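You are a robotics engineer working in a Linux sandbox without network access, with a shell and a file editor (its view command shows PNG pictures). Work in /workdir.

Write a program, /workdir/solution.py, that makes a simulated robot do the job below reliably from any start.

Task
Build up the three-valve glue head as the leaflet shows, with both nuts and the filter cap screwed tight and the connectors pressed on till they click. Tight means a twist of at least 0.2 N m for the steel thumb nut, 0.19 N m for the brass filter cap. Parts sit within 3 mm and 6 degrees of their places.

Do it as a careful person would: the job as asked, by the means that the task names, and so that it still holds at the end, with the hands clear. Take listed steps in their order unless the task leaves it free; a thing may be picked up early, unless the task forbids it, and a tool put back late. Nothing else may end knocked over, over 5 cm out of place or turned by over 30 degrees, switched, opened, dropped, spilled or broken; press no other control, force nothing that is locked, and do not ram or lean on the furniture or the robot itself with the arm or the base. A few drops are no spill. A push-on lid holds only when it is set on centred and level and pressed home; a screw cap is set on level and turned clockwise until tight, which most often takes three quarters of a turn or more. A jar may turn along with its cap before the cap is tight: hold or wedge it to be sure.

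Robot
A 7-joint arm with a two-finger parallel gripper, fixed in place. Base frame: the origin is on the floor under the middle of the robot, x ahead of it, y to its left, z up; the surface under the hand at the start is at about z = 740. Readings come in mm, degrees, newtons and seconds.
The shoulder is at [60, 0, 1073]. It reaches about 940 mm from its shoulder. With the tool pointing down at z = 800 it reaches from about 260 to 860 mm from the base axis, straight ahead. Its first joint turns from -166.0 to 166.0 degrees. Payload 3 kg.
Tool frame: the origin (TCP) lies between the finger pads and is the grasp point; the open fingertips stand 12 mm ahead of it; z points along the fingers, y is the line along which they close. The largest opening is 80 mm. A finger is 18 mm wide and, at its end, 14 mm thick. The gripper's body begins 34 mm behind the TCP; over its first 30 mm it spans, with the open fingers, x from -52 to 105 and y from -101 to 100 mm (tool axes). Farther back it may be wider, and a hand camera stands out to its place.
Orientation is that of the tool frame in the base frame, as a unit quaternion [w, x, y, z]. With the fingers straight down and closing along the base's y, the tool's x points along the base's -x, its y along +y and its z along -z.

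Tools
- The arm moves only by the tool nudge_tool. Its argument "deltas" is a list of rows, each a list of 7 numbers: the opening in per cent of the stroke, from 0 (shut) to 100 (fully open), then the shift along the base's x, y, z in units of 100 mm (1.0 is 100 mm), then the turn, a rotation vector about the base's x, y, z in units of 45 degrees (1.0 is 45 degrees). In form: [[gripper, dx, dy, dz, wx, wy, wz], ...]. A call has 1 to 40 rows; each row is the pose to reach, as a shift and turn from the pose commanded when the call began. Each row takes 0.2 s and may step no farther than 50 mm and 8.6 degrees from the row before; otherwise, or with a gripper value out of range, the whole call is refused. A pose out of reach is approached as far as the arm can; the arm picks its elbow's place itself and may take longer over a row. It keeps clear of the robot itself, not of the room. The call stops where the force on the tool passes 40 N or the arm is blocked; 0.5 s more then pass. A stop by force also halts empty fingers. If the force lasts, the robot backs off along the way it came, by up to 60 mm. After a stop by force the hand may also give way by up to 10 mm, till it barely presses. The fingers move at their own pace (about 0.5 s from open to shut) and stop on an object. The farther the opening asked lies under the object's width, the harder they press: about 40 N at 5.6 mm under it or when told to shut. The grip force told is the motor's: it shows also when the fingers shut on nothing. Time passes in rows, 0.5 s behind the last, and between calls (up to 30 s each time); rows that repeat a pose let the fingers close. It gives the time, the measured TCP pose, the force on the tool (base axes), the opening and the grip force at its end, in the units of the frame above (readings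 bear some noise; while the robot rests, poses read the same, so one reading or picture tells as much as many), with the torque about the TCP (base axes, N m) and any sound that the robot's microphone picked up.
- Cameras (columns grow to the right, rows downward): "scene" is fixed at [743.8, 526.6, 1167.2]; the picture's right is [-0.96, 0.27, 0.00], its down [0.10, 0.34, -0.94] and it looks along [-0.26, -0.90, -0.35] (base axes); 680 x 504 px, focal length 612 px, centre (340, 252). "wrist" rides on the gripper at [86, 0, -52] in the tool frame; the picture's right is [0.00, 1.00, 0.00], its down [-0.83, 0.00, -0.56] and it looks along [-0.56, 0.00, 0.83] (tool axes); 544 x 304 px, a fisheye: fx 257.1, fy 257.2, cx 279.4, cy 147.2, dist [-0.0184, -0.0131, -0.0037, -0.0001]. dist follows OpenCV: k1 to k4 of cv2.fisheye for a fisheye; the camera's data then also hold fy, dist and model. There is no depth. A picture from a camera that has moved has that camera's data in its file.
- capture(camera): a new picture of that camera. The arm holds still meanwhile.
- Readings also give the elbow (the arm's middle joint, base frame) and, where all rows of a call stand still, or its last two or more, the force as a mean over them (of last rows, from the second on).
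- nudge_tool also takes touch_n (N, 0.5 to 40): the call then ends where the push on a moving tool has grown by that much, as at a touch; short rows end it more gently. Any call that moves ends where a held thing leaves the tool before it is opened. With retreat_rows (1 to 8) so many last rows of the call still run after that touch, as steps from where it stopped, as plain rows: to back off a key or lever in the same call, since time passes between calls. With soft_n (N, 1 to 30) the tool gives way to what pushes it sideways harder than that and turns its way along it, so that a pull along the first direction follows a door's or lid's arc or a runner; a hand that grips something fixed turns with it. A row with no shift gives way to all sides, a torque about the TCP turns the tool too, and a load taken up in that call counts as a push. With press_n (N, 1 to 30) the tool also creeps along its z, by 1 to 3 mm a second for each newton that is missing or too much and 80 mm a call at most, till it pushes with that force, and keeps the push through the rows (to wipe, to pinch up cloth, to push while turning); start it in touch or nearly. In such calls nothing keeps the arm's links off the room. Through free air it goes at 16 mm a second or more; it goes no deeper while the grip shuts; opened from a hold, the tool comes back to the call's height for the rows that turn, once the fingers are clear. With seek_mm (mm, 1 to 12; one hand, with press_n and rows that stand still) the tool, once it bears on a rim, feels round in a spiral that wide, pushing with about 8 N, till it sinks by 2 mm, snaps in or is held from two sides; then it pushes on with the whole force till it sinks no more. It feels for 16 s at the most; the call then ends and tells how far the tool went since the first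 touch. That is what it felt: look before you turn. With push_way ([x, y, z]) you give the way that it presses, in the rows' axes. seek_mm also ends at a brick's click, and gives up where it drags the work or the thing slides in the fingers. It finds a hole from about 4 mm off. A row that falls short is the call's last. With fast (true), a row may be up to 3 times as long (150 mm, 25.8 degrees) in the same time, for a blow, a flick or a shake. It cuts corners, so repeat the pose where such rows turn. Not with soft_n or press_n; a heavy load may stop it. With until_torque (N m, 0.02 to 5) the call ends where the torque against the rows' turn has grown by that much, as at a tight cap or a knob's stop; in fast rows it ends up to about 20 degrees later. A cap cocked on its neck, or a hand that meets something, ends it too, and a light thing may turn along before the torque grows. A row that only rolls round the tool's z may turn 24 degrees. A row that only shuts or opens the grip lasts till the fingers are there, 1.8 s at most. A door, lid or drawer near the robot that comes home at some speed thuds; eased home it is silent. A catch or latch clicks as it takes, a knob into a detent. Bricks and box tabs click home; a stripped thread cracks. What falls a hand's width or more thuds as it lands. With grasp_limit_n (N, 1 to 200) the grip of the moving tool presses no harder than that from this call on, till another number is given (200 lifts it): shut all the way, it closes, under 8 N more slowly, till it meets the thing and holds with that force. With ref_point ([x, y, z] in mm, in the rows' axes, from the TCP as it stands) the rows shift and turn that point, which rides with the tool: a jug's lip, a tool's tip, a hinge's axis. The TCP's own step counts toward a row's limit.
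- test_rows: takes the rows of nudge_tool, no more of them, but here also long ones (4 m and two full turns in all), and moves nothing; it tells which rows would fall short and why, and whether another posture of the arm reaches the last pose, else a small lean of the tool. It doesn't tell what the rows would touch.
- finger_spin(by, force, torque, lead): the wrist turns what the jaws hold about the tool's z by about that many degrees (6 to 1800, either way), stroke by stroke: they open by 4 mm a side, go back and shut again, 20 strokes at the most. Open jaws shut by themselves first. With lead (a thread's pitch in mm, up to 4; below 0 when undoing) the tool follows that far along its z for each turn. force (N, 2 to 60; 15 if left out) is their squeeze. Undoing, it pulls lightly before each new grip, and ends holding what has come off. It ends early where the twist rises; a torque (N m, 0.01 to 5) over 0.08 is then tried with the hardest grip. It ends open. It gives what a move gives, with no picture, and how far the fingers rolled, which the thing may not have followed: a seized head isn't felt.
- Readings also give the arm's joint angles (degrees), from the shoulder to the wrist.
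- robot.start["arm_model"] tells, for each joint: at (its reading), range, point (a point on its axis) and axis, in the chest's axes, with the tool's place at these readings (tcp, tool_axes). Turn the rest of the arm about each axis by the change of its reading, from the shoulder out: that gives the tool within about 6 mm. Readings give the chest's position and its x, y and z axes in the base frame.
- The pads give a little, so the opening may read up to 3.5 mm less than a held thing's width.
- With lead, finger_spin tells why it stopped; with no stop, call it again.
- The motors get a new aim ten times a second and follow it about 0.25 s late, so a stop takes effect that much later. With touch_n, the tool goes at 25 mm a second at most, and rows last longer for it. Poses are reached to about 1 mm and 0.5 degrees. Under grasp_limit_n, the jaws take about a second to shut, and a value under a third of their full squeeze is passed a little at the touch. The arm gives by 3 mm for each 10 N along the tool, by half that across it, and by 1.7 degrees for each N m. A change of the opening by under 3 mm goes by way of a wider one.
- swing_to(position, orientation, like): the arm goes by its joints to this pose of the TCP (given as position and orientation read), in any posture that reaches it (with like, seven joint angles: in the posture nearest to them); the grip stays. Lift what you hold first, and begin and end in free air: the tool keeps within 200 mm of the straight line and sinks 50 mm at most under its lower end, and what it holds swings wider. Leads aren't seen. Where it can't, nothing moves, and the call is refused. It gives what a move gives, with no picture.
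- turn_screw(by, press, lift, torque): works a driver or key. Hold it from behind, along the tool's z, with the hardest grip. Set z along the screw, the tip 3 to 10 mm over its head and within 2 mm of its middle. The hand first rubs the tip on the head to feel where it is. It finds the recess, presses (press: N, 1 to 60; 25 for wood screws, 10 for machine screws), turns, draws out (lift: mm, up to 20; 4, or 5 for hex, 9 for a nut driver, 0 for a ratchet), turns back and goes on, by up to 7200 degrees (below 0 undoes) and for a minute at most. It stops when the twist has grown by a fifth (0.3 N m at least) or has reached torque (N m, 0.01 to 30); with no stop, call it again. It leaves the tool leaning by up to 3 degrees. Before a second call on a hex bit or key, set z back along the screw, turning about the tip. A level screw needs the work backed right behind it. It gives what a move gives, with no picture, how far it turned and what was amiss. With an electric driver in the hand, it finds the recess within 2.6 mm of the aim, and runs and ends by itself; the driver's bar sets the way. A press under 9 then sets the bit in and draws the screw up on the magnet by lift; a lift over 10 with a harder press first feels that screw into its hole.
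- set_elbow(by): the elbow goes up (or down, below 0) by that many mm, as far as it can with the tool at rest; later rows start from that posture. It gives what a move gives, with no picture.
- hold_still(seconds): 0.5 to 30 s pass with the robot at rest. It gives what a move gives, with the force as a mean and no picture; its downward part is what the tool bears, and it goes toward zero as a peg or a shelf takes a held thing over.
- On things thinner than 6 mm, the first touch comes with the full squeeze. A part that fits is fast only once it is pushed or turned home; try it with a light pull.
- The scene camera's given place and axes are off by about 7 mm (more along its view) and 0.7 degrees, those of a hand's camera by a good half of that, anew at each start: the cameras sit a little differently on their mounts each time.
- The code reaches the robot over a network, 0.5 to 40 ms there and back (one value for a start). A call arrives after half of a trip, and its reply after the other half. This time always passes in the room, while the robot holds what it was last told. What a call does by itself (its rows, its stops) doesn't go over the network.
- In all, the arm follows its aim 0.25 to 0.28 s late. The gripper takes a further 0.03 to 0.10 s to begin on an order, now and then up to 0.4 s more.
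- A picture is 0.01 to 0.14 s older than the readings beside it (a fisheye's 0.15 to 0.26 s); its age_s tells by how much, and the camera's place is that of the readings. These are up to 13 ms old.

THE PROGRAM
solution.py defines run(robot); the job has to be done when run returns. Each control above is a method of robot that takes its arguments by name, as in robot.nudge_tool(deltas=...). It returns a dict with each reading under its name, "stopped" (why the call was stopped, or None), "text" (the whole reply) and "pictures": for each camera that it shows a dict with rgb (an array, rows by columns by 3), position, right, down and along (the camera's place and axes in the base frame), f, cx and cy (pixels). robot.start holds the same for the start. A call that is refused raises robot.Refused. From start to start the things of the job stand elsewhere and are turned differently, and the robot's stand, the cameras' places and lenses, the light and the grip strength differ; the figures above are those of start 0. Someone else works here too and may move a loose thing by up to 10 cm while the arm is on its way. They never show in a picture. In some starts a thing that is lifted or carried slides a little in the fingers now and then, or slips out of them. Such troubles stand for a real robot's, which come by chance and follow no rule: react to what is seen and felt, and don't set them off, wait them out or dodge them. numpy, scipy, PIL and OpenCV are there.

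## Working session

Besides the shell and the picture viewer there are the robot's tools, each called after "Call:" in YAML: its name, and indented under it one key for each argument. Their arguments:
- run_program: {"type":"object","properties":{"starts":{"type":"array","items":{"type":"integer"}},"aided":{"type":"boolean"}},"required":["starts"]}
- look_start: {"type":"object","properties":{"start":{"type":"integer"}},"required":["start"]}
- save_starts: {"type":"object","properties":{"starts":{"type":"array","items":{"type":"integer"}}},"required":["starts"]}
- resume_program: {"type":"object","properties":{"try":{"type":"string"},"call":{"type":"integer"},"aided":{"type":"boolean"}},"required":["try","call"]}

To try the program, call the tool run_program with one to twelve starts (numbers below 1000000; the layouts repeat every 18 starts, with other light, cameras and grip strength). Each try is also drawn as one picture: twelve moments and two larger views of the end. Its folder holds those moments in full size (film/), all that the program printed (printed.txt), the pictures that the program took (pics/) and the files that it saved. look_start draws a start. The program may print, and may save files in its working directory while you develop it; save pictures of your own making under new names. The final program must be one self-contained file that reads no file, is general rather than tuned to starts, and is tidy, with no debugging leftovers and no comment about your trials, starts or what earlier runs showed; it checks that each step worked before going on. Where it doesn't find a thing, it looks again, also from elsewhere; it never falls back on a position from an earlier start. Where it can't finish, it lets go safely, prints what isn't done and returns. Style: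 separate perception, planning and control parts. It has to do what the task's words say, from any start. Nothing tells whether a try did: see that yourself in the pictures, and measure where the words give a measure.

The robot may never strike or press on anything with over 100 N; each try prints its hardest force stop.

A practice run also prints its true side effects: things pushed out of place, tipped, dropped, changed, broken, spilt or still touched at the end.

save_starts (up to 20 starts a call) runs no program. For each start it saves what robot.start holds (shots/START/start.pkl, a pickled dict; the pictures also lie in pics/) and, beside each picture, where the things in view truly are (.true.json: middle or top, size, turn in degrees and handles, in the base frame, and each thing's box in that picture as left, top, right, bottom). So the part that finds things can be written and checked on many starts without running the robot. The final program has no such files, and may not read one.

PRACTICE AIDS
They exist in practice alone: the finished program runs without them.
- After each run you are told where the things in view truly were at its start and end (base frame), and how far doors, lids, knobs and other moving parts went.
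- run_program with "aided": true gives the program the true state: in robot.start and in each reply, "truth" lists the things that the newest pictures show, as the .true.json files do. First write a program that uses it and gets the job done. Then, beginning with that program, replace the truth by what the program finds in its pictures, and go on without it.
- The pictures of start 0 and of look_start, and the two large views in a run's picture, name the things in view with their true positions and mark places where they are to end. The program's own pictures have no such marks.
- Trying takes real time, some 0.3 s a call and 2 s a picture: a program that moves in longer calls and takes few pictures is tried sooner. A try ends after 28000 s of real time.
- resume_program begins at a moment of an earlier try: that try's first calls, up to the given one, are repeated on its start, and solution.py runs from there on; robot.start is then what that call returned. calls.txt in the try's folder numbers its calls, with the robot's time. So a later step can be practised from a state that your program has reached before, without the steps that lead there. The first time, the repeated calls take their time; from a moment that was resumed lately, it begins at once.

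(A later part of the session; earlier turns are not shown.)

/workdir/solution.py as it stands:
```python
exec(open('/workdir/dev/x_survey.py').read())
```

```bash
cd /workdir; cat runs/014_start0/solution.py | cut -c1-260; echo ------; head -30 runs/014_start0/printed.txt | cut -c1-260; echo -----; cat dev/x_head.py | cut -c1-240
```

```text
exec(open('/workdir/dev/x_head.py').read())
def run(robot):
    a=Arm(robot)
    for kind,z in (('seal',56),('plunger',46),('tube',64),('coil',70)):
        for b,x in zip(of(kind),VALVES): b.pose=MAN@shift(x,0,z)
    of('bar')[0].pose=MAN@shift(0,0,104)
    for k,(b,x) in enumerate(zip(of('nut'),STUDS)):
        print('== nut',k)
        hold,gy=take(a,b,17.5,range(0,360,15),42,200)
        py=best_yaw(MAN,[0,180])
        put(a,b,MAN@shift(x,0,114+7.3)@turn(Z,py-gy),hold,6,34,f'nut{k}',touch=12,release=False)
        screw(a,MAN@shift(x,0,0),0,1.5,26,15,8)
        a.move(shift(z=45)@a.aim,step=20,rest=2)
        a.view(MOUNT,f'nut{k}_after')
    a.move(high(a.aim));o=robot.capture(camera='scene');print([t for t in o['truth'] if 'nut' in t['name']])
------
== nut 0
settle (5, array([ 0.13,  0.  , -1.6 ]))
gripped p [ 298.8 -468.7   19. ] F [-0.2, 0.7, -0.2] T [0.0, 0.01, 0.01] w 25.9 ff 40.2 t 336.2 | mean force: [-0.11, 0.03, 0.07]
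lifted p [ 298.6 -469.3  818.2] F [-0.3, 0.2, -0.6] T [-0.01, -0.04, -0.03] w 25.9 ff 40.1 t 338.1 | mean force: [-0.12, -0.11, -0.33]
settle (1, array([-0.05,  0.18,  0.2 ]))
  STOP stopped in row 3: the force on the tool changed by as much as was asked; the commanded pose now lies on the row's line, as far along as the tool got
down p [-31.6   0.7 144.4] F [-0.5, 3.0, 2.7] T [0.06, 0.01, -0.01] w 25.9 ff 40.1 t 344.9 | stopped in row 3: the force on the tool changed by as much as was asked; the commanded pose now lies on the row's line, as far along as the tool got
   part at [-0.81 -0.6   4.1  -0.04 -0.28 -0.01]
  turn p [-30.2   1.4 144.2] F [-0.6, -0.6, -0.2] T [0.02, 0.04, 0.02] w 26.2 ff 17.2 t 347.7 | 
  turn p [-31.3   0.2 143.9] F [-5.1, -0.7, -1.1] T [-0.04, 0.07, 0.04] w 25.7 ff 12.1 t 360.7 | 
  turn p [-32.1  -0.3 142. ] F [0.1, -0.3, 0.4] T [-0.02, 0.02, 0.01] w 26.0 ff 11.9 t 372.3 | 
  turn p [-32.6  -0.5 141.3] F [-0.1, 2.0, 0.0] T [0.0, -0.01, 0.0] w 25.7 ff 11.8 t 382.9 | 
  turn p [-32.8  -0.5 139.9] F [1.7, 2.9, 0.1] T [0.02, 0.03, -0.02] w 25.7 ff 12.1 t 395.4 | 
  turn p [-32.3  -0.7 139.4] F [0.0, 1.1, 0.3] T [0.01, 0.02, -0.05] w 25.7 ff 12.0 t 407.6 | 
  turn p [-32.5  -0.5 137.9] F [-1.4, 4.9, 1.3] T [0.06, 0.08, -0.04] w 25.9 ff 11.7 t 419.9 | 
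  turn p [-32.4  -0.2 137.5] F [-3.5, 0.8, 0.1] T [-0.01, -0.02, -0.05] w 25.8 ff 12.2 t 431.1 | 
  turn p [-31.8  -0.3 136.9] F [-4.7, -3.0, -0.5] T [-0.04, 0.05, 0.01] w 25.8 ff 12.3 t 442.4 | 
  turn p [-32.2  -0.4 135. ] F [-4.0, 1.1, 3.2] T [-0.05, -0.02, -0.01] w 25.7 ff 12.2 t 454.7 | 
  turn p [-31.7   0.1 135.2] F [0.5, 0.1, -0.5] T [-0.01, 0.02, 0.1] w 25.9 ff 11.9 t 464.0 | stopped in row 3: the torque grew by the amount asked; the commanded pose is now the measured one
run down 2204.7000000000003 79.3 s
  tighten p [-31.8   0.4 135.6] F [-1.6, -0.6, 2.9] T [0.01, 0.11, 0.13] w 25.3 ff 39.7 t 470.2 | mean force: [-1.66, -0.79, 2.24]
-152.8
  tighten p [-31.8   0.5 135.5] F [-2.4, -2.0, 1.2] T [-0.01, 0.09, 0.14] w 25.3 ff 40.1 t 472.0 | mean force: [-3.3, -2.04, 0.62]
-145.5
  tighten p [-31.8   0.4 135.5] F [-1.7, 1.4, 6.8] T [0.03, 0.11, 0.16] w 25.3 ff 40.3 t 473.7 | mean force: [-1.37, 0.97, 4.46]
-138.0
  tighten p [-31.7   0.4 135.5] F [-5.0, -1.6, 2.8] T [-0.02, -0.15, 0.13] w 25.3 ff 39.9 t 475.4 | mean force: [-4.81, -1.27, 3.18]
-130.6
  tighten p [-31.5   0.4 135.4] F [-2.8, 0.8, 2.2] T [0.03, 0.18, 0.26] w 25.3 ff 39.9 t 477.2 | mean force: [-4.19, 0.86, 3.19]
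-123.4
-----
for _f in ('p1_core','p2_kit','p3_view','x_arm'): exec(open('/workdir/dev/%s.py'%_f).read())
import pickle
np.set_printoptions(precision=2,suppress=True,linewidth=200)
ZOOM_DOUBT=0.01; WOBBLE=[.15,.15,.15,.04,.04,.04]
_B,_D,_mc,_z=pickle.load(open('/workdir/dev/B1.pkl','rb'))
MOUNT=Mount();MOUNT.correction=_mc
B=[Body(k,p) for k,p in _B]+[Body('connector',shift(601+5*np.sin(np.radians(14)),-502+5*np.cos(np.radians(14)),740)@turn(Z,-14))]
MAN=B[0].pose
def of(kind): return [b for b in B if b.kind==kind]
def high(p,z=930):
    q=p.copy();q[2,3]=z;return q
def tool(frame,z,yaw): return frame@shift(z=z)@turn(Z,yaw)@DOWN
def j7(p):
    return -wrap(yaw_of(p@DOWN)-np.degrees(np.arctan2(p[1,3],p[0,3]-60))-45)-45
def best_yaw(frame,yaws): return min(yaws,key=lambda y:abs(j7(tool(frame,0,y))+20))
def travel(a,goal,**kw):
    m=high(a.aim);n=high(goal)
    mids=[]
    if abs(j7(m)-j7(n))>150:
        az=lambda p:np.degrees(np.arctan2(p[1,3],p[0,3]-60))
        c=between(m,n,.5);c=shift(*c[:3,3])@turn(Z,az(c)-(j7(m)+j7(n))/2)@DOWN;mids=[c]
    return a.move(m,*mids,n,goal,**kw)
def settle(a,goal,tol=.45,tries=6):
    a.move(goal,rest=3)
    for k in range(tries):
        e=goal[:3,3]-a.pose[:3,3]
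        if np.hypot(*e[:2])<tol: break
        a.move(shift(*(e*[.8,.8,0]))@a.aim,rest=1)
    return k,e
def pick(a,grip,opening,force=200,hover=40):
    a.opening=opening
    travel(a,shift(z=hover)@grip,rest=3);print('aim error',a.pose[:3,3]-a.aim[:3,3]);a.aim=a.pose
    a.move(shift(z=6)@grip,step=25);print('settle',settle(a,grip))
    a.grip(0,grasp_limit_n=force,rows=3);a.say('gripped',shift(z=740))
    return a.pose
def hand_hull(width):
    s=[box(-19,19,-101,101,-50,-34,edges='none'),box(-32,32,-102,102,-110,-50,edges='none'),box(-52,-19,-16,16,-80,-44,edges='none'),
       box(74,112,-13,13,-90,-47,edges='none'),box(31,80,-8,8,-105,-60,edges='none'),rod(55,-330,-105)]
    for g in (1,-1):
        s.append(box(-9,9,*sorted([g*width/2,g*(width/2+14.5)]),-8,12,edges='none'))
        s.append(box(-10.5,10.5,*sorted([g*width/2,g*(width/2+26.5)]),-34,-8,edges='none'))
    return Shape(*s)
def cloud(bodies): return np.vstack([apply(b.pose,np.vstack([b.shape.corners,b.shape.edges[:,0]])) for b in bodies])
def room(pose,width,pts): 
    p=apply(inverse(pose),pts);p=p[np.linalg.norm(p,axis=1)<170]
    return hand_hull(width).clearance(p).min() if len(p) else 99
def choose(b,gz,yaws,op):
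    pts=np.vstack([cloud([o for o in B if o is not b]),[np.array([760,-420,740])*u+np.array([462,-705,740])*(1-u)+np.array([127,-127,260])*v for u in np.linspace(0,1,40) for v in np.linspace(0,1,30)]])
    sc=[(min(room(tool(b.pose,gz,y),op,pts),12)-abs(j7(tool(b.pose,gz,y))+20)/60,y) for y in yaws]
    return max(sc)[1]
def relocate(a,b):
    a.move(high(a.aim,880),rest=2)
    v=a.view(MOUNT);o=a.robot.capture(camera='scene')
    t=min([t for t in o['truth'] if b.kind in t['name']],key=lambda t:np.linalg.norm(np.array(t['centre'])-b.middle));print('truth',t)
    b.pose=shift(*t['centre'][:2],b.place[2])@turn(Z,t['yaw'])@shift(y=dict(coil=13,connector=5).get(b.kind,0))
    print(fit(b,[v],[2,2,0,0,0,5]),b.place)
def take(a,b,gz,yaws,op,force):
    while True:
        gy=choose(b,gz,yaws,op);g=tool(b.pose,gz,gy)
        got=pick(a,g,op,force)
        hold=inverse(got)@b.pose;hold[1,3]=0
        a.move(shift(z=60)@a.aim,step=15,rest=3);a.say('lifted')
        if a.reading['finger_force']>3 and a.width>5: return hold,gy
        a.grip(op);relocate(a,b)
def put(a,b,seat,hold,mouth,opening,name,touch=5,release=True):
    goal=seat@inverse(hold)
    assert travel(a,shift(z=mouth+3)@goal)
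    print('settle',settle(a,shift(z=mouth+3)@goal))
    a.view(MOUNT,name+'_hover')
    a.move(shift(z=-mouth-3-3)@a.aim,step=4,touch_n=touch)
    a.say('down',MAN);print('   part at',twist_of(inverse(seat)@a.pose@hold))
    b.pose=seat
    if release:
        a.grip(opening,rows=2)
        a.move(shift(z=45)@a.aim,step=20,rest=2)
        a.view(MOUNT,name+'_after')
import time
def screw(a,axis,z0,lead,w,light,turns,half=120):
    done=0;t0=time.time()
    az=np.degrees(np.arctan2(axis[1,3],axis[0,3]-60))
    def at(j,z): return shift(axis[0,3],axis[1,3],z)@turn(Z,az-j)@DOWN
    j=j7(a.aim);z=a.pose[2,3]
    def roll(j0,j1,z0,z1,step,**kw):
        n=int(np.ceil(abs(j1-j0)/step));base=a.aim
        for lo in range(0,n,int(170/step)):
            poses=[shift(z=(z1-z0)*k/n)@base@turn(Z,(j1-j0)*k/n) for k in range(lo+1,min(n,lo+int(170/step))+1)]
            if not a.send(poses,**kw): return False
        return True
    while done<turns*360:
        hi=-45+half
        if hi-j>30:
            a.grip(0,grasp_limit_n=light)
            y0=a.reading['joint angles'][6]
            ok=roll(j,hi,0,-lead*(hi-j)/360,20,until_torque=0.12);a.say('  turn',MAN)
            done+=a.reading['joint angles'][6]-y0;z-=lead*(a.reading['joint angles'][6]-y0)/360
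            j=j7(a.aim)
            if not ok: break
        a.grip(w+9)
        roll(j,-45-half,0,0,23);j=-45-half
        a.aim=a.pose;settle(a,at(j,z),tol=.7,tries=2)
    print('run down',done,round(time.time()-t0,1),'s')
    a.grip(w+9);a.aim=a.pose;roll(j,-45-half,0,0,23);a.aim=a.pose;settle(a,at(-45-half,z),tol=.7,tries=2)
    a.grip(0,grasp_limit_n=200,rows=2)
    for n in range(12):
        a.send([a.aim@turn(Z,k) for k in (2,4,6,8,8,8)],until_torque=.4);a.say('  tighten',MAN);print(a.reading['joint angles'][6])
        if a.reading['torque'][2]>.45: break
    a.grip(w+9,rows=2);a.aim=a.pose
```

```bash
cd /workdir; for r in 015 016; do cat runs/${r}_start0/solution.py | cut -c1-260; echo ------; cut -c1-230 runs/${r}_start0/printed.txt | head -70; done
```

```text
exec(open('/workdir/dev/x_head.py').read())
def run(robot):
    a=Arm(robot)
    for kind,z in (('seal',56),('plunger',46),('tube',64),('coil',70)):
        for b,x in zip(of(kind),VALVES): b.pose=MAN@shift(x,0,z)
    of('bar')[0].pose=MAN@shift(0,0,104)
    for b,x in zip(of('nut'),STUDS): b.pose=MAN@shift(x,0,114)
    for k,(b,x,cy) in enumerate(zip(of('connector'),VALVES,(0,-1,-4))):
        print('== conn',k)
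        hold,gy=take(a,b,20,[90,-90],38,200)
        put(a,b,MAN@shift(x,0,80)@turn(Z,cy)@shift(y=-31),hold,7,34,f'conn{k}',touch=3,release=False)
        at=lambda:twist_of(inverse(b.pose)@a.pose@hold)
        a.view(MOUNT,f'conn{k}_touch')
        for f in ((6,10,14,18,22,26,30) if k!=1 else (30,)):
            a.send([a.aim]*5,press_n=f);a.say(f'  press {f}',MAN);print(at())
            if 'click' in a.reading['text']: break
        a.view(MOUNT,f'conn{k}_down')
        a.move(shift(z=3)@a.aim,step=1,touch_n=5);a.say('  pull',MAN)
        a.grip(30,rows=2);a.aim=a.pose
        a.move(shift(z=45)@a.aim,step=20,rest=2)
        a.view(MOUNT,f'conn{k}_after')
    b=of('filter')[0]
    hold,gy=take(a,b,42,range(0,360,15),36,20)
    py=best_yaw(MAN,[0,180])
    put(a,b,MAN@shift(132,0,40)@turn(Z,py-gy),hold,29,30,'filter',touch=8)
    o=robot.capture(camera='scene');print([t for t in o['truth'] if 'filter' in t['name'] or 'conn' in t['name']])
    a.move(high(a.aim))
------
== conn 0
settle (5, array([ 0.01,  0.69, -0.3 ]))
gripped p [ 438.4 -590.    20.2] F [-0.6, 0.1, -0.1] T [0.0, 0.0, 0.01] w 0.0 ff 31.3 t 660.9 | mean force: [-0.05, -0.01, -0.01]
lifted p [ 438.7 -590.5  820.7] F [-0.3, 0.1, 0.3] T [-0.04, 0.01, -0.04] w 0.0 ff 30.5 t 662.8 | mean force: [0.03, -0.25, 0.06]
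truth {'name': 'grey connector', 'centre': [423.0, -649.0, 752.0], 'size': [22.0, 32.0, 24.0], 'yaw': 122.0, 'tilt': 0, 'foot_top_z': [740.0, 764.0]}
0.5304319893595584 [ 418.97 -651.44  740.  ]
settle (2, array([ 0.07,  0.06, -0.3 ]))
gripped p [ 418.8 -651.5   20.2] F [0.6, 1.0, 0.6] T [0.02, 0.02, 0.0] w 21.3 ff 40.0 t 672.7 | mean force: [-0.08, 0.01, -0.11]
lifted p [ 418.8 -651.7  822. ] F [0.2, 0.9, -0.5] T [-0.01, 0.02, -0.01] w 21.3 ff 39.8 t 674.6 | mean force: [-0.04, 0.04, -0.01]
settle (5, array([ 0.62,  0.43, -0.2 ]))
  STOP stopped in row 3: the force on the tool changed by as much as was asked; the commanded pose now lies on the row's line, as far along as the tool got
down p [-65.8 -30.1 108.4] F [-0.2, 0.8, 1.1] T [0.0, 0.04, 0.02] w 21.3 ff 40.0 t 686.7 | stopped in row 3: the force on the tool changed by as much as was asked; the commanded pose now lies on the row's line, as far along as the
   part at [-0.77  0.71  8.2  -0.03 -0.11 -0.31]
  press 6 p [-65.4 -29.5 108.4] F [-0.7, 0.1, 5.1] T [0.02, 0.05, 0.01] w 21.3 ff 40.3 t 688.3 | mean force: [-0.98, 1.19, 4.82]
[-0.35  1.27  8.2  -0.03 -0.11 -0.16]
  press 10 p [-65.3 -29.4 108.3] F [0.2, 1.7, 8.3] T [0.05, 0.03, 0.0] w 21.3 ff 40.0 t 689.8 | mean force: [-0.53, 0.48, 8.71]
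[-0.26  1.44  8.1   0.04  0.04 -0.16]
  press 14 p [-65.3 -29.  108.2] F [-1.3, 1.1, 15.0] T [0.11, 0.12, 0.01] w 21.3 ff 39.9 t 691.4 | mean force: [-1.87, 1.83, 13.47]
[-0.22  1.88  8.    0.08 -0.07 -0.16]
  press 18 p [-65.3 -29.  108. ] F [-3.6, 2.9, 19.7] T [0.09, 0.17, 0.02] w 21.3 ff 40.0 t 692.9 | mean force: [-3.26, 2.52, 17.48]
[-0.22  1.88  7.8   0.08 -0.07 -0.16]
  press 22 p [-65.3 -29.  108. ] F [-4.5, 3.9, 22.3] T [0.16, 0.19, 0.04] w 21.3 ff 40.2 t 694.4 | mean force: [-4.48, 3.6, 21.69]
[-0.22  1.88  7.8   0.08 -0.07 -0.05]
  press 26 p [-65.3 -28.9 108. ] F [-5.1, 3.9, 24.7] T [0.13, 0.23, 0.04] w 21.3 ff 40.0 t 696.0 | mean force: [-5.41, 4.34, 25.3]
[-0.28  1.91  7.8  -0.03 -0.11 -0.05]
  press 30 p [-65.3 -28.6 107.7] F [-6.7, 4.7, 30.2] T [0.16, 0.26, 0.05] w 21.3 ff 39.6 t 697.5 | mean force: [-7.12, 4.72, 29.49]
[-0.26  2.25  7.5   0.12 -0.18 -0.05]
  pull p [-65.4 -28.7 107.7] F [-4.6, 0.8, 21.3] T [0.08, 0.16, 0.01] w 21.3 ff 40.2 t 698.6 | 
== conn 1
  STOP stopped in row 3: the force on the tool passed its limit at 40 N (the readings are from after the stop); the commanded pose is now the measured one
settle (1, array([ 0.01, -0.23,  7.6 ]))
gripped p [ 209.6 -537.7   12.4] F [0.4, -0.6, 0.1] T [-0.01, -0.03, 0.0] w 21.4 ff 40.5 t 713.9 | mean force: [-0.08, -0.09, 0.04] / stops so far: 1, the hardest at 40 N
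lifted p [ 209.4 -539.6  813.1] F [0.0, -0.4, -0.5] T [0.01, 0.01, -0.03] w 21.4 ff 39.7 t 715.8 | mean force: [0.17, -0.1, -0.24] / stops so far: 1, the hardest at 40 N
settle (1, array([-0.26, -0.28, -0.4 ]))
  STOP stopped in row 3: the force on the tool changed by as much as was asked; the commanded pose now lies on the row's line, as far along as the tool got
down p [ -1.6 -30.5  99.6] F [-0.3, 0.2, -0.8] T [0.0, 0.02, 0.02] w 21.4 ff 40.2 t 727.1 | stops so far: 1, the hardest at 40 N / stopped in row 3: the force on the tool changed by as much as was asked; the commanded pose now lie
   part at [-1.04  0.34  7.2   0.06  0.08  0.07]
  press 30 p [ -1.  -29.9  92. ] F [-11.6, 2.5, 27.0] T [0.21, -0.66, 0.06] w 21.4 ff 39.5 t 728.7 | mean force: [-7.9, 0.94, 19.0] / heard: snap / stops so far: 1, the hardest at 40 N
[-0.68  1.12 -0.4   1.04  1.    0.21]
  pull p [ -1.  -29.9  92. ] F [-7.2, 2.3, 20.3] T [0.14, -0.7, 0.09] w 21.4 ff 40.1 t 729.9 | stops so far: 1, the hardest at 40 N
== conn 2
settle (5, array([0.81, 0.75, 6.8 ]))
gripped p [ 601.5 -498.5   13.1] F [-3.8, 1.7, 6.3] T [0.04, -0.02, 0.05] w 21.5 ff 40.2 t 750.4 | mean force: [-3.47, 2.13, 6.2] / stops so far: 1, the hardest at 40 N
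lifted p [ 600.7 -499.2  809.7] F [0.2, 0.2, -0.5] T [0.02, 0.01, 0.01] w 21.5 ff 39.4 t 752.3 | mean force: [0.04, 0.11, -0.06] / stops so far: 1, the hardest at 40 N
  STOP stopped in row 19: the held thing left the tool; the commanded pose is now the measured one
Traceback (most recent call last):
  File "solution.py", line 11, in run
    put(a,b,MAN@shift(x,0,80)@turn(Z,cy)@shift(y=-31),hold,7,34,f'conn{k}',touch=3,release=False)
    ~~~^^^^^^^^^^^^^^^^^^^^^^^^^^^^^^^^^^^^^^^^^^^^^^^^^^^^^^^^^^^^^^^^^^^^^^^^^^^^^^^^^^^^^^^^^^
  File "<string>", line 67, in put
AssertionError
exec(open('/workdir/dev/x_head.py').read())
def run(robot):
    a=Arm(robot)
    for kind,z in (('seal',56),('plunger',46),('tube',64),('coil',70)):
        for b,x in zip(of(kind),VALVES): b.pose=MAN@shift(x,0,z)
    of('bar')[0].pose=MAN@shift(0,0,104)
    for b,x in zip(of('nut'),STUDS): b.pose=MAN@shift(x,0,114)
    b=of('filter')[0]
    hold,gy=take(a,b,42,range(0,360,15),36,20)
    py=best_yaw(MAN,[0,180])
    put(a,b,MAN@shift(132,0,40)@turn(Z,py-gy),hold,29,30,'filter',touch=8)
    o=robot.capture(camera='scene');print([t for t in o['truth'] if 'filter' in t['name']])
    b=of('cap')[0]
    hold,gy=take(a,b,42,range(0,360,15),56,200)
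    put(a,b,MAN@shift(132,0,57)@turn(Z,py-gy),hold,30,30,'cap',touch=10,release=False)
    a.view(MOUNT,'cap_down')
    for n in range(14):
        j=j7(a.aim);print('j7',j,a.reading['joint angles'][6])
        a.grip(0,grasp_limit_n=200,rows=2)
        ok=a.move(a.aim@turn(Z,50),angle=8,until_torque=0.35,press_n=4);a.say('turn',MAN)
        if ok: ok=a.move(a.aim@turn(Z,50),angle=8,until_torque=0.35,press_n=4);a.say('turn',MAN)
        print([t for t in robot.capture(camera='scene')['truth'] if 'cap' in t['name']])
        a.grip(50,rows=2);a.aim=a.pose
        if not ok: break
        a.move(tool(MAN@shift(132,0,0),max(99,a.pose[2,3]-740),py+50),angle=8,rest=2)
    a.move(shift(z=45)@a.aim,step=20,rest=2);a.view(MOUNT,'cap_after')
    for k,(b,x,cy) in enumerate(zip(of('connector'),VALVES,(0,-1,-4))):
        print('== conn',k)
        hold,gy=take(a,b,20,[90],38,200)
        put(a,b,MAN@shift(x,0,80)@turn(Z,cy)@shift(k*1.0,-31+(1.5,-1.5,0)[k]),hold,7,34,f'conn{k}',touch=3,release=False)
        at=lambda:twist_of(inverse(MAN@shift(x,0,80)@turn(Z,cy)@shift(y=-31))@a.pose@hold)
        a.view(MOUNT,f'conn{k}_touch')
        a.send([a.aim]*2,press_n=25,seek_mm=3);a.say(f'  seek',MAN);print(at())
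        a.view(MOUNT,f'conn{k}_down')
        a.move(a.pose,rest=2);a.say('  unload',MAN)
        a.move(shift(z=3)@a.aim,step=1,touch_n=5);a.say('  pull',MAN)
        a.grip(30,rows=2);a.aim=a.pose
        a.move(shift(z=45)@a.aim,step=20,rest=2)
        a.view(MOUNT,f'conn{k}_after')
    a.move(high(a.aim));robot.capture(camera='scene')
------
aim error [-3.78 -2.46  3.9 ]
settle (5, array([ 0.38, -0.64,  3.5 ]))
gripped p [ 410.3 -290.5   38.3] F [-0.2, -0.1, -1.1] T [-0.01, 0.0, 0.0] w 21.6 ff 19.5 t 663.4 | mean force: [-0.14, 0.03, 0.02]
lifted p [ 409.9 -291.2  839. ] F [0.1, -0.5, -0.1] T [0.01, -0.04, -0.01] w 21.6 ff 18.9 t 665.3 | mean force: [-0.22, 0.1, 0.1]
settle (3, array([ 0.34, -0.29,  4.3 ]))
  STOP stopped in row 9: the force on the tool changed by as much as was asked; the commanded pose now lies on the row's line, as far along as the tool got
down p [131.1  -0.2  82.2] F [0.7, -0.8, 0.8] T [-0.03, -0.05, 0.01] w 21.6 ff 19.2 t 674.9 | stopped in row 9: the force on the tool changed by as much as was asked; the commanded pose now lies on the row's line, as far along as 
   part at [ 0.39  0.22  3.9  -0.02  0.33 -0.09]
[{'name': 'short filter screen', 'centre': [403.0, -431.0, 807.0], 'size': [22.0, 22.0, 46.0], 'yaw': 45.0, 'tilt': 0, 'foot_top_z': [784.0, 830.0]}, {'name': 'brass filter cap', 'centre': [283.0, -315.0, 761.0], 'size': [40.0, 40
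aim error [-1.45  0.67  0.7 ]
settle (5, array([0.25, 0.53, 0.4 ]))
gripped p [ 284.1 -314.8   41.7] F [0.6, 0.2, -0.2] T [0.01, 0.01, -0.01] w 0.0 ff 30.8 t 691.6 | mean force: [0.1, 0.04, -0.04]
lifted p [ 285.2 -314.5  841.7] F [0.3, -0.1, -0.6] T [0.04, -0.01, 0.0] w 0.0 ff 30.4 t 693.5 | mean force: [-0.58, 0.25, 0.0]
truth {'name': 'brass filter cap', 'centre': [262.0, -376.0, 761.0], 'size': [40.0, 40.0, 42.0], 'yaw': 109.0, 'tilt': 0, 'foot_top_z': [740.0, 782.0]}
0.7551765149628001 [ 262.54 -376.12  740.  ]
aim error [-2.34  0.62  0.5 ]
settle (5, array([-0.16, -0.52,  0.8 ]))
gripped p [ 262.5 -376.5   40.7] F [-1.2, 0.9, 0.2] T [-0.02, 0.04, 0.05] w 39.5 ff 40.2 t 707.6 | mean force: [-0.24, -0.05, 0.06]
lifted p [ 262.4 -376.7  841.8] F [-0.2, -1.1, -1.4] T [-0.02, 0.04, 0.01] w 39.5 ff 40.1 t 709.6 | mean force: [0.03, 0.03, -1.32]
settle (2, array([-0.02,  0.34,  0.6 ]))
  STOP stopped in row 9: the force on the tool changed by as much as was asked; the commanded pose now lies on the row's line, as far along as the tool got
down p [132.1  -0.2 101.7] F [0.1, 1.4, 1.0] T [-0.02, 0.02, -0.01] w 39.5 ff 40.4 t 718.9 | stopped in row 9: the force on the tool changed by as much as was asked; the commanded pose now lies on the row's line, as far along as t
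   part at [ 0.37  0.14  4.    0.14  0.06 -0.26]
j7 -96.2625129889376 -99.7
turn p [132.2  -0.2 101.5] F [-0.2, -0.8, 3.3] T [0.01, 0.02, 0.02] w 39.5 ff 40.3 t 721.7 | 
turn p [132.4  -0.1 101.3] F [1.2, 1.1, 0.9] T [-0.22, 0.31, -0.01] w 39.5 ff 40.3 t 723.7 | 
[{'name': 'brass filter cap', 'centre': [403.0, -431.0, 821.0], 'size': [40.0, 40.0, 42.0], 'yaw': 94.0, 'tilt': 0, 'foot_top_z': [800.0, 843.0]}]
j7 -146.4517533578869 -144.5
turn p [133.1  -0.2 100.6] F [-4.2, 2.4, 4.5] T [-0.02, 0.05, 0.03] w 39.4 ff 40.3 t 732.6 | 
turn p [132.8  -0.6 100.3] F [-4.0, 3.5, 5.3] T [0.03, 0.0, 0.03] w 39.4 ff 40.3 t 734.6 | 
[{'name': 'brass filter cap', 'centre': [403.0, -431.0, 821.0], 'size': [40.0, 40.0, 42.0], 'yaw': -6.0, 'tilt': 0, 'foot_top_z': [800.0, 842.0]}]
j7 -146.45175335796694 -144.5
turn p [133.3  -0.2  98.7] F [-6.3, 3.7, 4.3] T [-0.04, -0.07, 0.02] w 39.1 ff 40.2 t 743.2 | 
turn p [133.1  -1.2  98.7] F [-8.6, 4.2, 4.8] T [-0.05, -0.03, -0.02] w 39.1 ff 39.8 t 745.1 | 
[{'name': 'brass filter cap', 'centre': [403.0, -431.0, 821.0], 'size': [40.0, 40.0, 42.0], 'yaw': -106.0, 'tilt': 0, 'foot_top_z': [800.0, 842.0]}]
j7 -146.4517533590875 -143.7
turn p [134.   -0.4  97. ] F [-11.5, 3.1, 4.9] T [-0.06, -0.06, 0.05] w 39.2 ff 40.2 t 753.3 | 
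turn p [133.3  -1.3  96.6] F [-11.4, 5.0, 3.9] T [-0.01, 0.07, 0.02] w 39.2 ff 39.7 t 755.2 | 
[{'name': 'brass filter cap', 'centre': [403.0, -431.0, 820.0], 'size': [40.0, 40.0, 42.0], 'yaw': 154.0, 'tilt': 0, 'foot_top_z': [799.0, 841.0]}]
j7 -146.45175335908743 -143.8
turn p [135.4  -0.4  98.5] F [-21.4, 2.8, 3.9] T [-0.04, 0.05, 0.12] w 38.9 ff 40.1 t 763.9 | 
turn p [133.9  -2.   98.5] F [-22.7, 8.3, 4.4] T [-0.11, 0.13, 0.06] w 38.8 ff 40.1 t 765.9 | 
[{'name': 'brass filter cap', 'centre': [403.0, -431.0, 820.0], 'size': [40.0, 40.0, 42.0], 'yaw': 72.0, 'tilt': 0, 'foot_top_z': [799.0, 841.0]}]
j7 -146.45175335908743 -143.8
turn p [135.   -0.2  98.4] F [-28.6, 7.2, 4.6] T [-0.14, 0.03, 0.09] w 39.2 ff 40.0 t 774.8 | 
turn p [131.7   0.7  98.4] F [-20.2, 7.2, 3.9] T [0.09, 0.05, 0.0] w 39.2 ff 39.3 t 776.7 | 
[{'name': 'brass filter cap', 'centre': [403.0, -431.0, 820.0], 'size': [40.0, 40.0, 42.0], 'yaw': 37.0, 'tilt': 0, 'foot_top_z': [799.0, 841.0]}]
j7 -146.45175335908743 -143.5
turn p [134.   -0.1  98.5] F [-19.3, 1.8, 2.3] T [0.04, 0.23, 0.01] w 39.2 ff 40.1 t 785.8 | 
turn p [133.1  -1.   98.3] F [-20.6, 7.6, 3.3] T [-0.07, 0.13, 0.05] w 38.9 ff 40.3 t 787.7 | 
[{'name': 'brass filter cap', 'centre': [403.0, -431.0, 820.0], 'size': [40.0, 40.0, 42.0], 'yaw': 8.0, 'tilt': 0, 'foot_top_z': [799.0, 841.0]}]
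j7 -146.45175335908743 -143.9
turn p [133.5  -0.2  98.4] F [-19.9, 3.8, 3.1] T [-0.06, 0.14, 0.06] w 39.2 ff 39.9 t 795.8 | 
turn p [131.9   0.3  98.2] F [-17.3, 5.5, 2.8] T [-0.01, 0.12, 0.03] w 39.0 ff 39.2 t 798.0 | 
[{'name': 'brass filter cap', 'centre': [403.0, -431.0, 819.0], 'size': [40.0, 40.0, 42.0], 'yaw': -47.0, 'tilt': 0, 'foot_top_z': [798.0, 840.0]}]
j7 -146.45175335908743 -143.1
turn p [133.   -0.2  97.6] F [-17.5, 1.6, 4.5] T [-0.02, 0.18, -0.03] w 38.9 ff 40.3 t 806.1 | 
turn p [132.7  -0.7  97.4] F [-17.2, 3.5, 4.5] T [-0.02, 0.1, 0.01] w 39.0 ff 40.1 t 808.1 | 
[{'name': 'brass filter cap', 'centre': [403.0, -431.0, 819.0], 'size': [40.0, 40.0, 42.0], 'yaw': -83.0, 'tilt': 0, 'foot_top_z': [798.0, 840.0]}]
j7 -146.4517533590875 -142.3
turn p [132.2  -0.2  97.3] F [-19.8, 2.0, 3.3] T [-0.06, -0.09, 0.04] w 39.5 ff 39.7 t 816.7 | 
turn p [131.8   0.3  97.2] F [-17.9, 2.0, 3.9] T [0.02, 0.11, 0.03] w 39.5 ff 39.8 t 818.6 | 
[{'name': 'brass filter cap', 'centre': [403.0, -431.0, 819.0], 'size': [40.0, 40.0, 42.0], 'yaw': -147.0, 'tilt': 0, 'foot_top_z': [798.0, 840.0]}]
j7 -146.45175335908743 -143.0
turn p [132.3  -0.2  97.9] F [-18.3, -1.9, 2.9] T [-0.11, -0.14, 0.0] w 38.5 ff 40.2 t 826.8 | 
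turn p [132.    0.2  97.6] F [-17.8, 0.9, 4.2] T [0.01, 0.04, -0.04] w 38.5 ff 39.7 t 828.7 | 
[{'name': 'brass filter cap', 'centre': [403.0, -431.0, 819.0], 'size': [40.0, 40.0, 42.0], 'yaw': 161.0, 'tilt': 0, 'foot_top_z': [798.0, 840.0]}]
j7 -146.45175335908743 -142.3
turn p [131.4  -0.2  97.3] F [-17.0, 0.4, 1.8] T [0.0, -0.06, 0.03] w 38.8 ff 40.4 t 836.9 | 
turn p [131.7   0.9  97.1] F [-18.7, -0.7, 4.7] T [-0.02, 0.12, 0.03] w 38.8 ff 39.7 t 838.8 | 
```

```bash
cd /workdir; grep -l finger_spin runs/*/solution.py; tail -12 runs/013_start0/solution.py | cut -c1-260; cut -c1-420 runs/013_start0/printed.txt | tail -22; tail -8 runs/013_start0/calls.txt | cut -c1-200
```

```text
runs/012_start0/solution.py
runs/013_start0/solution.py
            print(mode,off,s,'->',at(),round(time.time()-t0,1),'s')
            if off!=(0,0): a.move(shift(z=15-at()[2])@a.aim,rest=2);a.aim=a.pose
        t0=time.time()
        for n in range(3):
            a.reading=robot.finger_spin(by=1800,force=15,torque=0.3,lead=1.5);a.aim=a.pose
            a.say('spin',MAN);print(round(time.time()-t0,1),'s')
            if a.reading['stopped']: break
        a.grip(38,rows=2)
        a.move(shift(z=45)@a.aim,step=20,rest=2)
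        a.view(MOUNT,f'nut{k}_after')
    a.move(high(a.aim));robot.capture(camera='scene')
import time
  seek p [-28.6  -0.6 148.7] F [7.6, -1.1, 7.1] T [0.03, -0.03, 0.01] w 0.0 ff 31.4 t 438.1 | mean force: [0.08, 0.48, 7.89] / the tool went since the first touch: [-0.2, -2.5, 0.0] / stops so far: 1, the hardest at 41 N
seek (-3.5, 0) [ 2.3  -2.11 15.9 ] -> [ 4.46 -0.47 16.  ] 9.3 s
  STOP stopped in row 2: the force on the tool changed by as much as was asked; the commanded pose now lies on the row's line, as far along as the tool got
  first [-0.9 -0.3 15.6]
  seek p [-36.1  -3.1 148.5] F [2.4, -2.4, 7.1] T [0.06, 0.01, -0.02] w 0.0 ff 30.6 t 464.0 | mean force: [0.03, 0.06, 7.94] / the tool went since the first touch: [-0.7, 3.5, -0.2] / stops so far: 1, the hardest at 41 N
seek (0, 0) [-0.48 -0.72 15.6 ] -> [-2.98 -3.03 15.8 ] 12.9 s
spin p [-36.   -3.5 148.5] F [0.4, 0.0, -0.7] T [0.0, 0.0, 0.04] w 0.0 ff 31.1 t 466.0 | mean force: [0.46, -0.35, 1.45] / stops so far: 1, the hardest at 41 N / fingers rolled: 0.0 / strokes: 0 / stopped: the jaws are shut, and hold nothing
1.3 s
== nut 1
settle (1, array([ 0.43,  0.12, -0.2 ]))
gripped p [ 448.1 -501.7   17.6] F [-0.8, -0.3, 0.3] T [0.03, 0.0, 0.0] w 25.4 ff 39.7 t 476.7 | mean force: [-0.14, 0.18, -0.01] / stops so far: 1, the hardest at 41 N
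lifted p [ 446.8 -502.5  818.4] F [0.5, -0.5, -1.5] T [0.05, 0.03, 0.02] w 25.4 ff 40.0 t 478.6 | mean force: [-0.48, -0.26, -0.41] / stops so far: 1, the hardest at 41 N
  STOP stopped in row 3: the force on the tool changed by as much as was asked; the commanded pose now lies on the row's line, as far along as the tool got
  first [ 1.11  0.07 11.5 ]
  seek p [ 33.1  -0.3 137.9] F [-0.1, 0.3, 0.7] T [0.01, 0.01, 0.02] w 25.6 ff 39.9 t 497.6 | mean force: [1.52, 0.4, 6.93] / the tool went since the first touch: [0.0, 0.0, -0.3] / stops so far: 1, the hardest at 41 N / stopped in row 2: it sank and bears again, or is held from two sides; the commanded pose is now the measured one
seek (0, 0) [ 0.05  0.42 14.9 ] -> [ 0.19 -0.4   6.3 ] 7.3 s
spin p [ 32.9  -0.3 134.7] F [-1.0, 0.6, 0.6] T [0.0, -0.01, 0.02] w 41.0 ff 0.1 t 565.1 | mean force: [-0.09, 0.01, 0.1] / stops so far: 1, the hardest at 41 N / fingers rolled: 1120.0 / strokes: 7
38.9 s
spin p [ 33.   -0.4 132.6] F [0.5, 0.4, 0.3] T [0.02, -0.01, -0.01] w 41.0 ff 0.1 t 629.0 | mean force: [-0.06, 0.12, 0.09] / stops so far: 1, the hardest at 41 N / fingers rolled: 900.0 / strokes: 6
79.5 s
spin p [ 33.   -0.4 131.5] F [-0.8, -0.2, 0.5] T [0.0, 0.03, -0.01] w 40.2 ff 0.1 t 674.6 | mean force: [0.19, -0.03, 0.13] / stops so far: 1, the hardest at 41 N / fingers rolled: 200.0 / strokes: 5 / stopped: the twist at the wrist rose to the torque asked for
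130.4 s
337 565.1 s finger_spin
338 629.0 s finger_spin
339 674.6 s finger_spin
340 676.1 s nudge_tool
341 677.6 s nudge_tool
342 677.6 s capture
343 678.4 s nudge_tool
344 678.4 s capture
```

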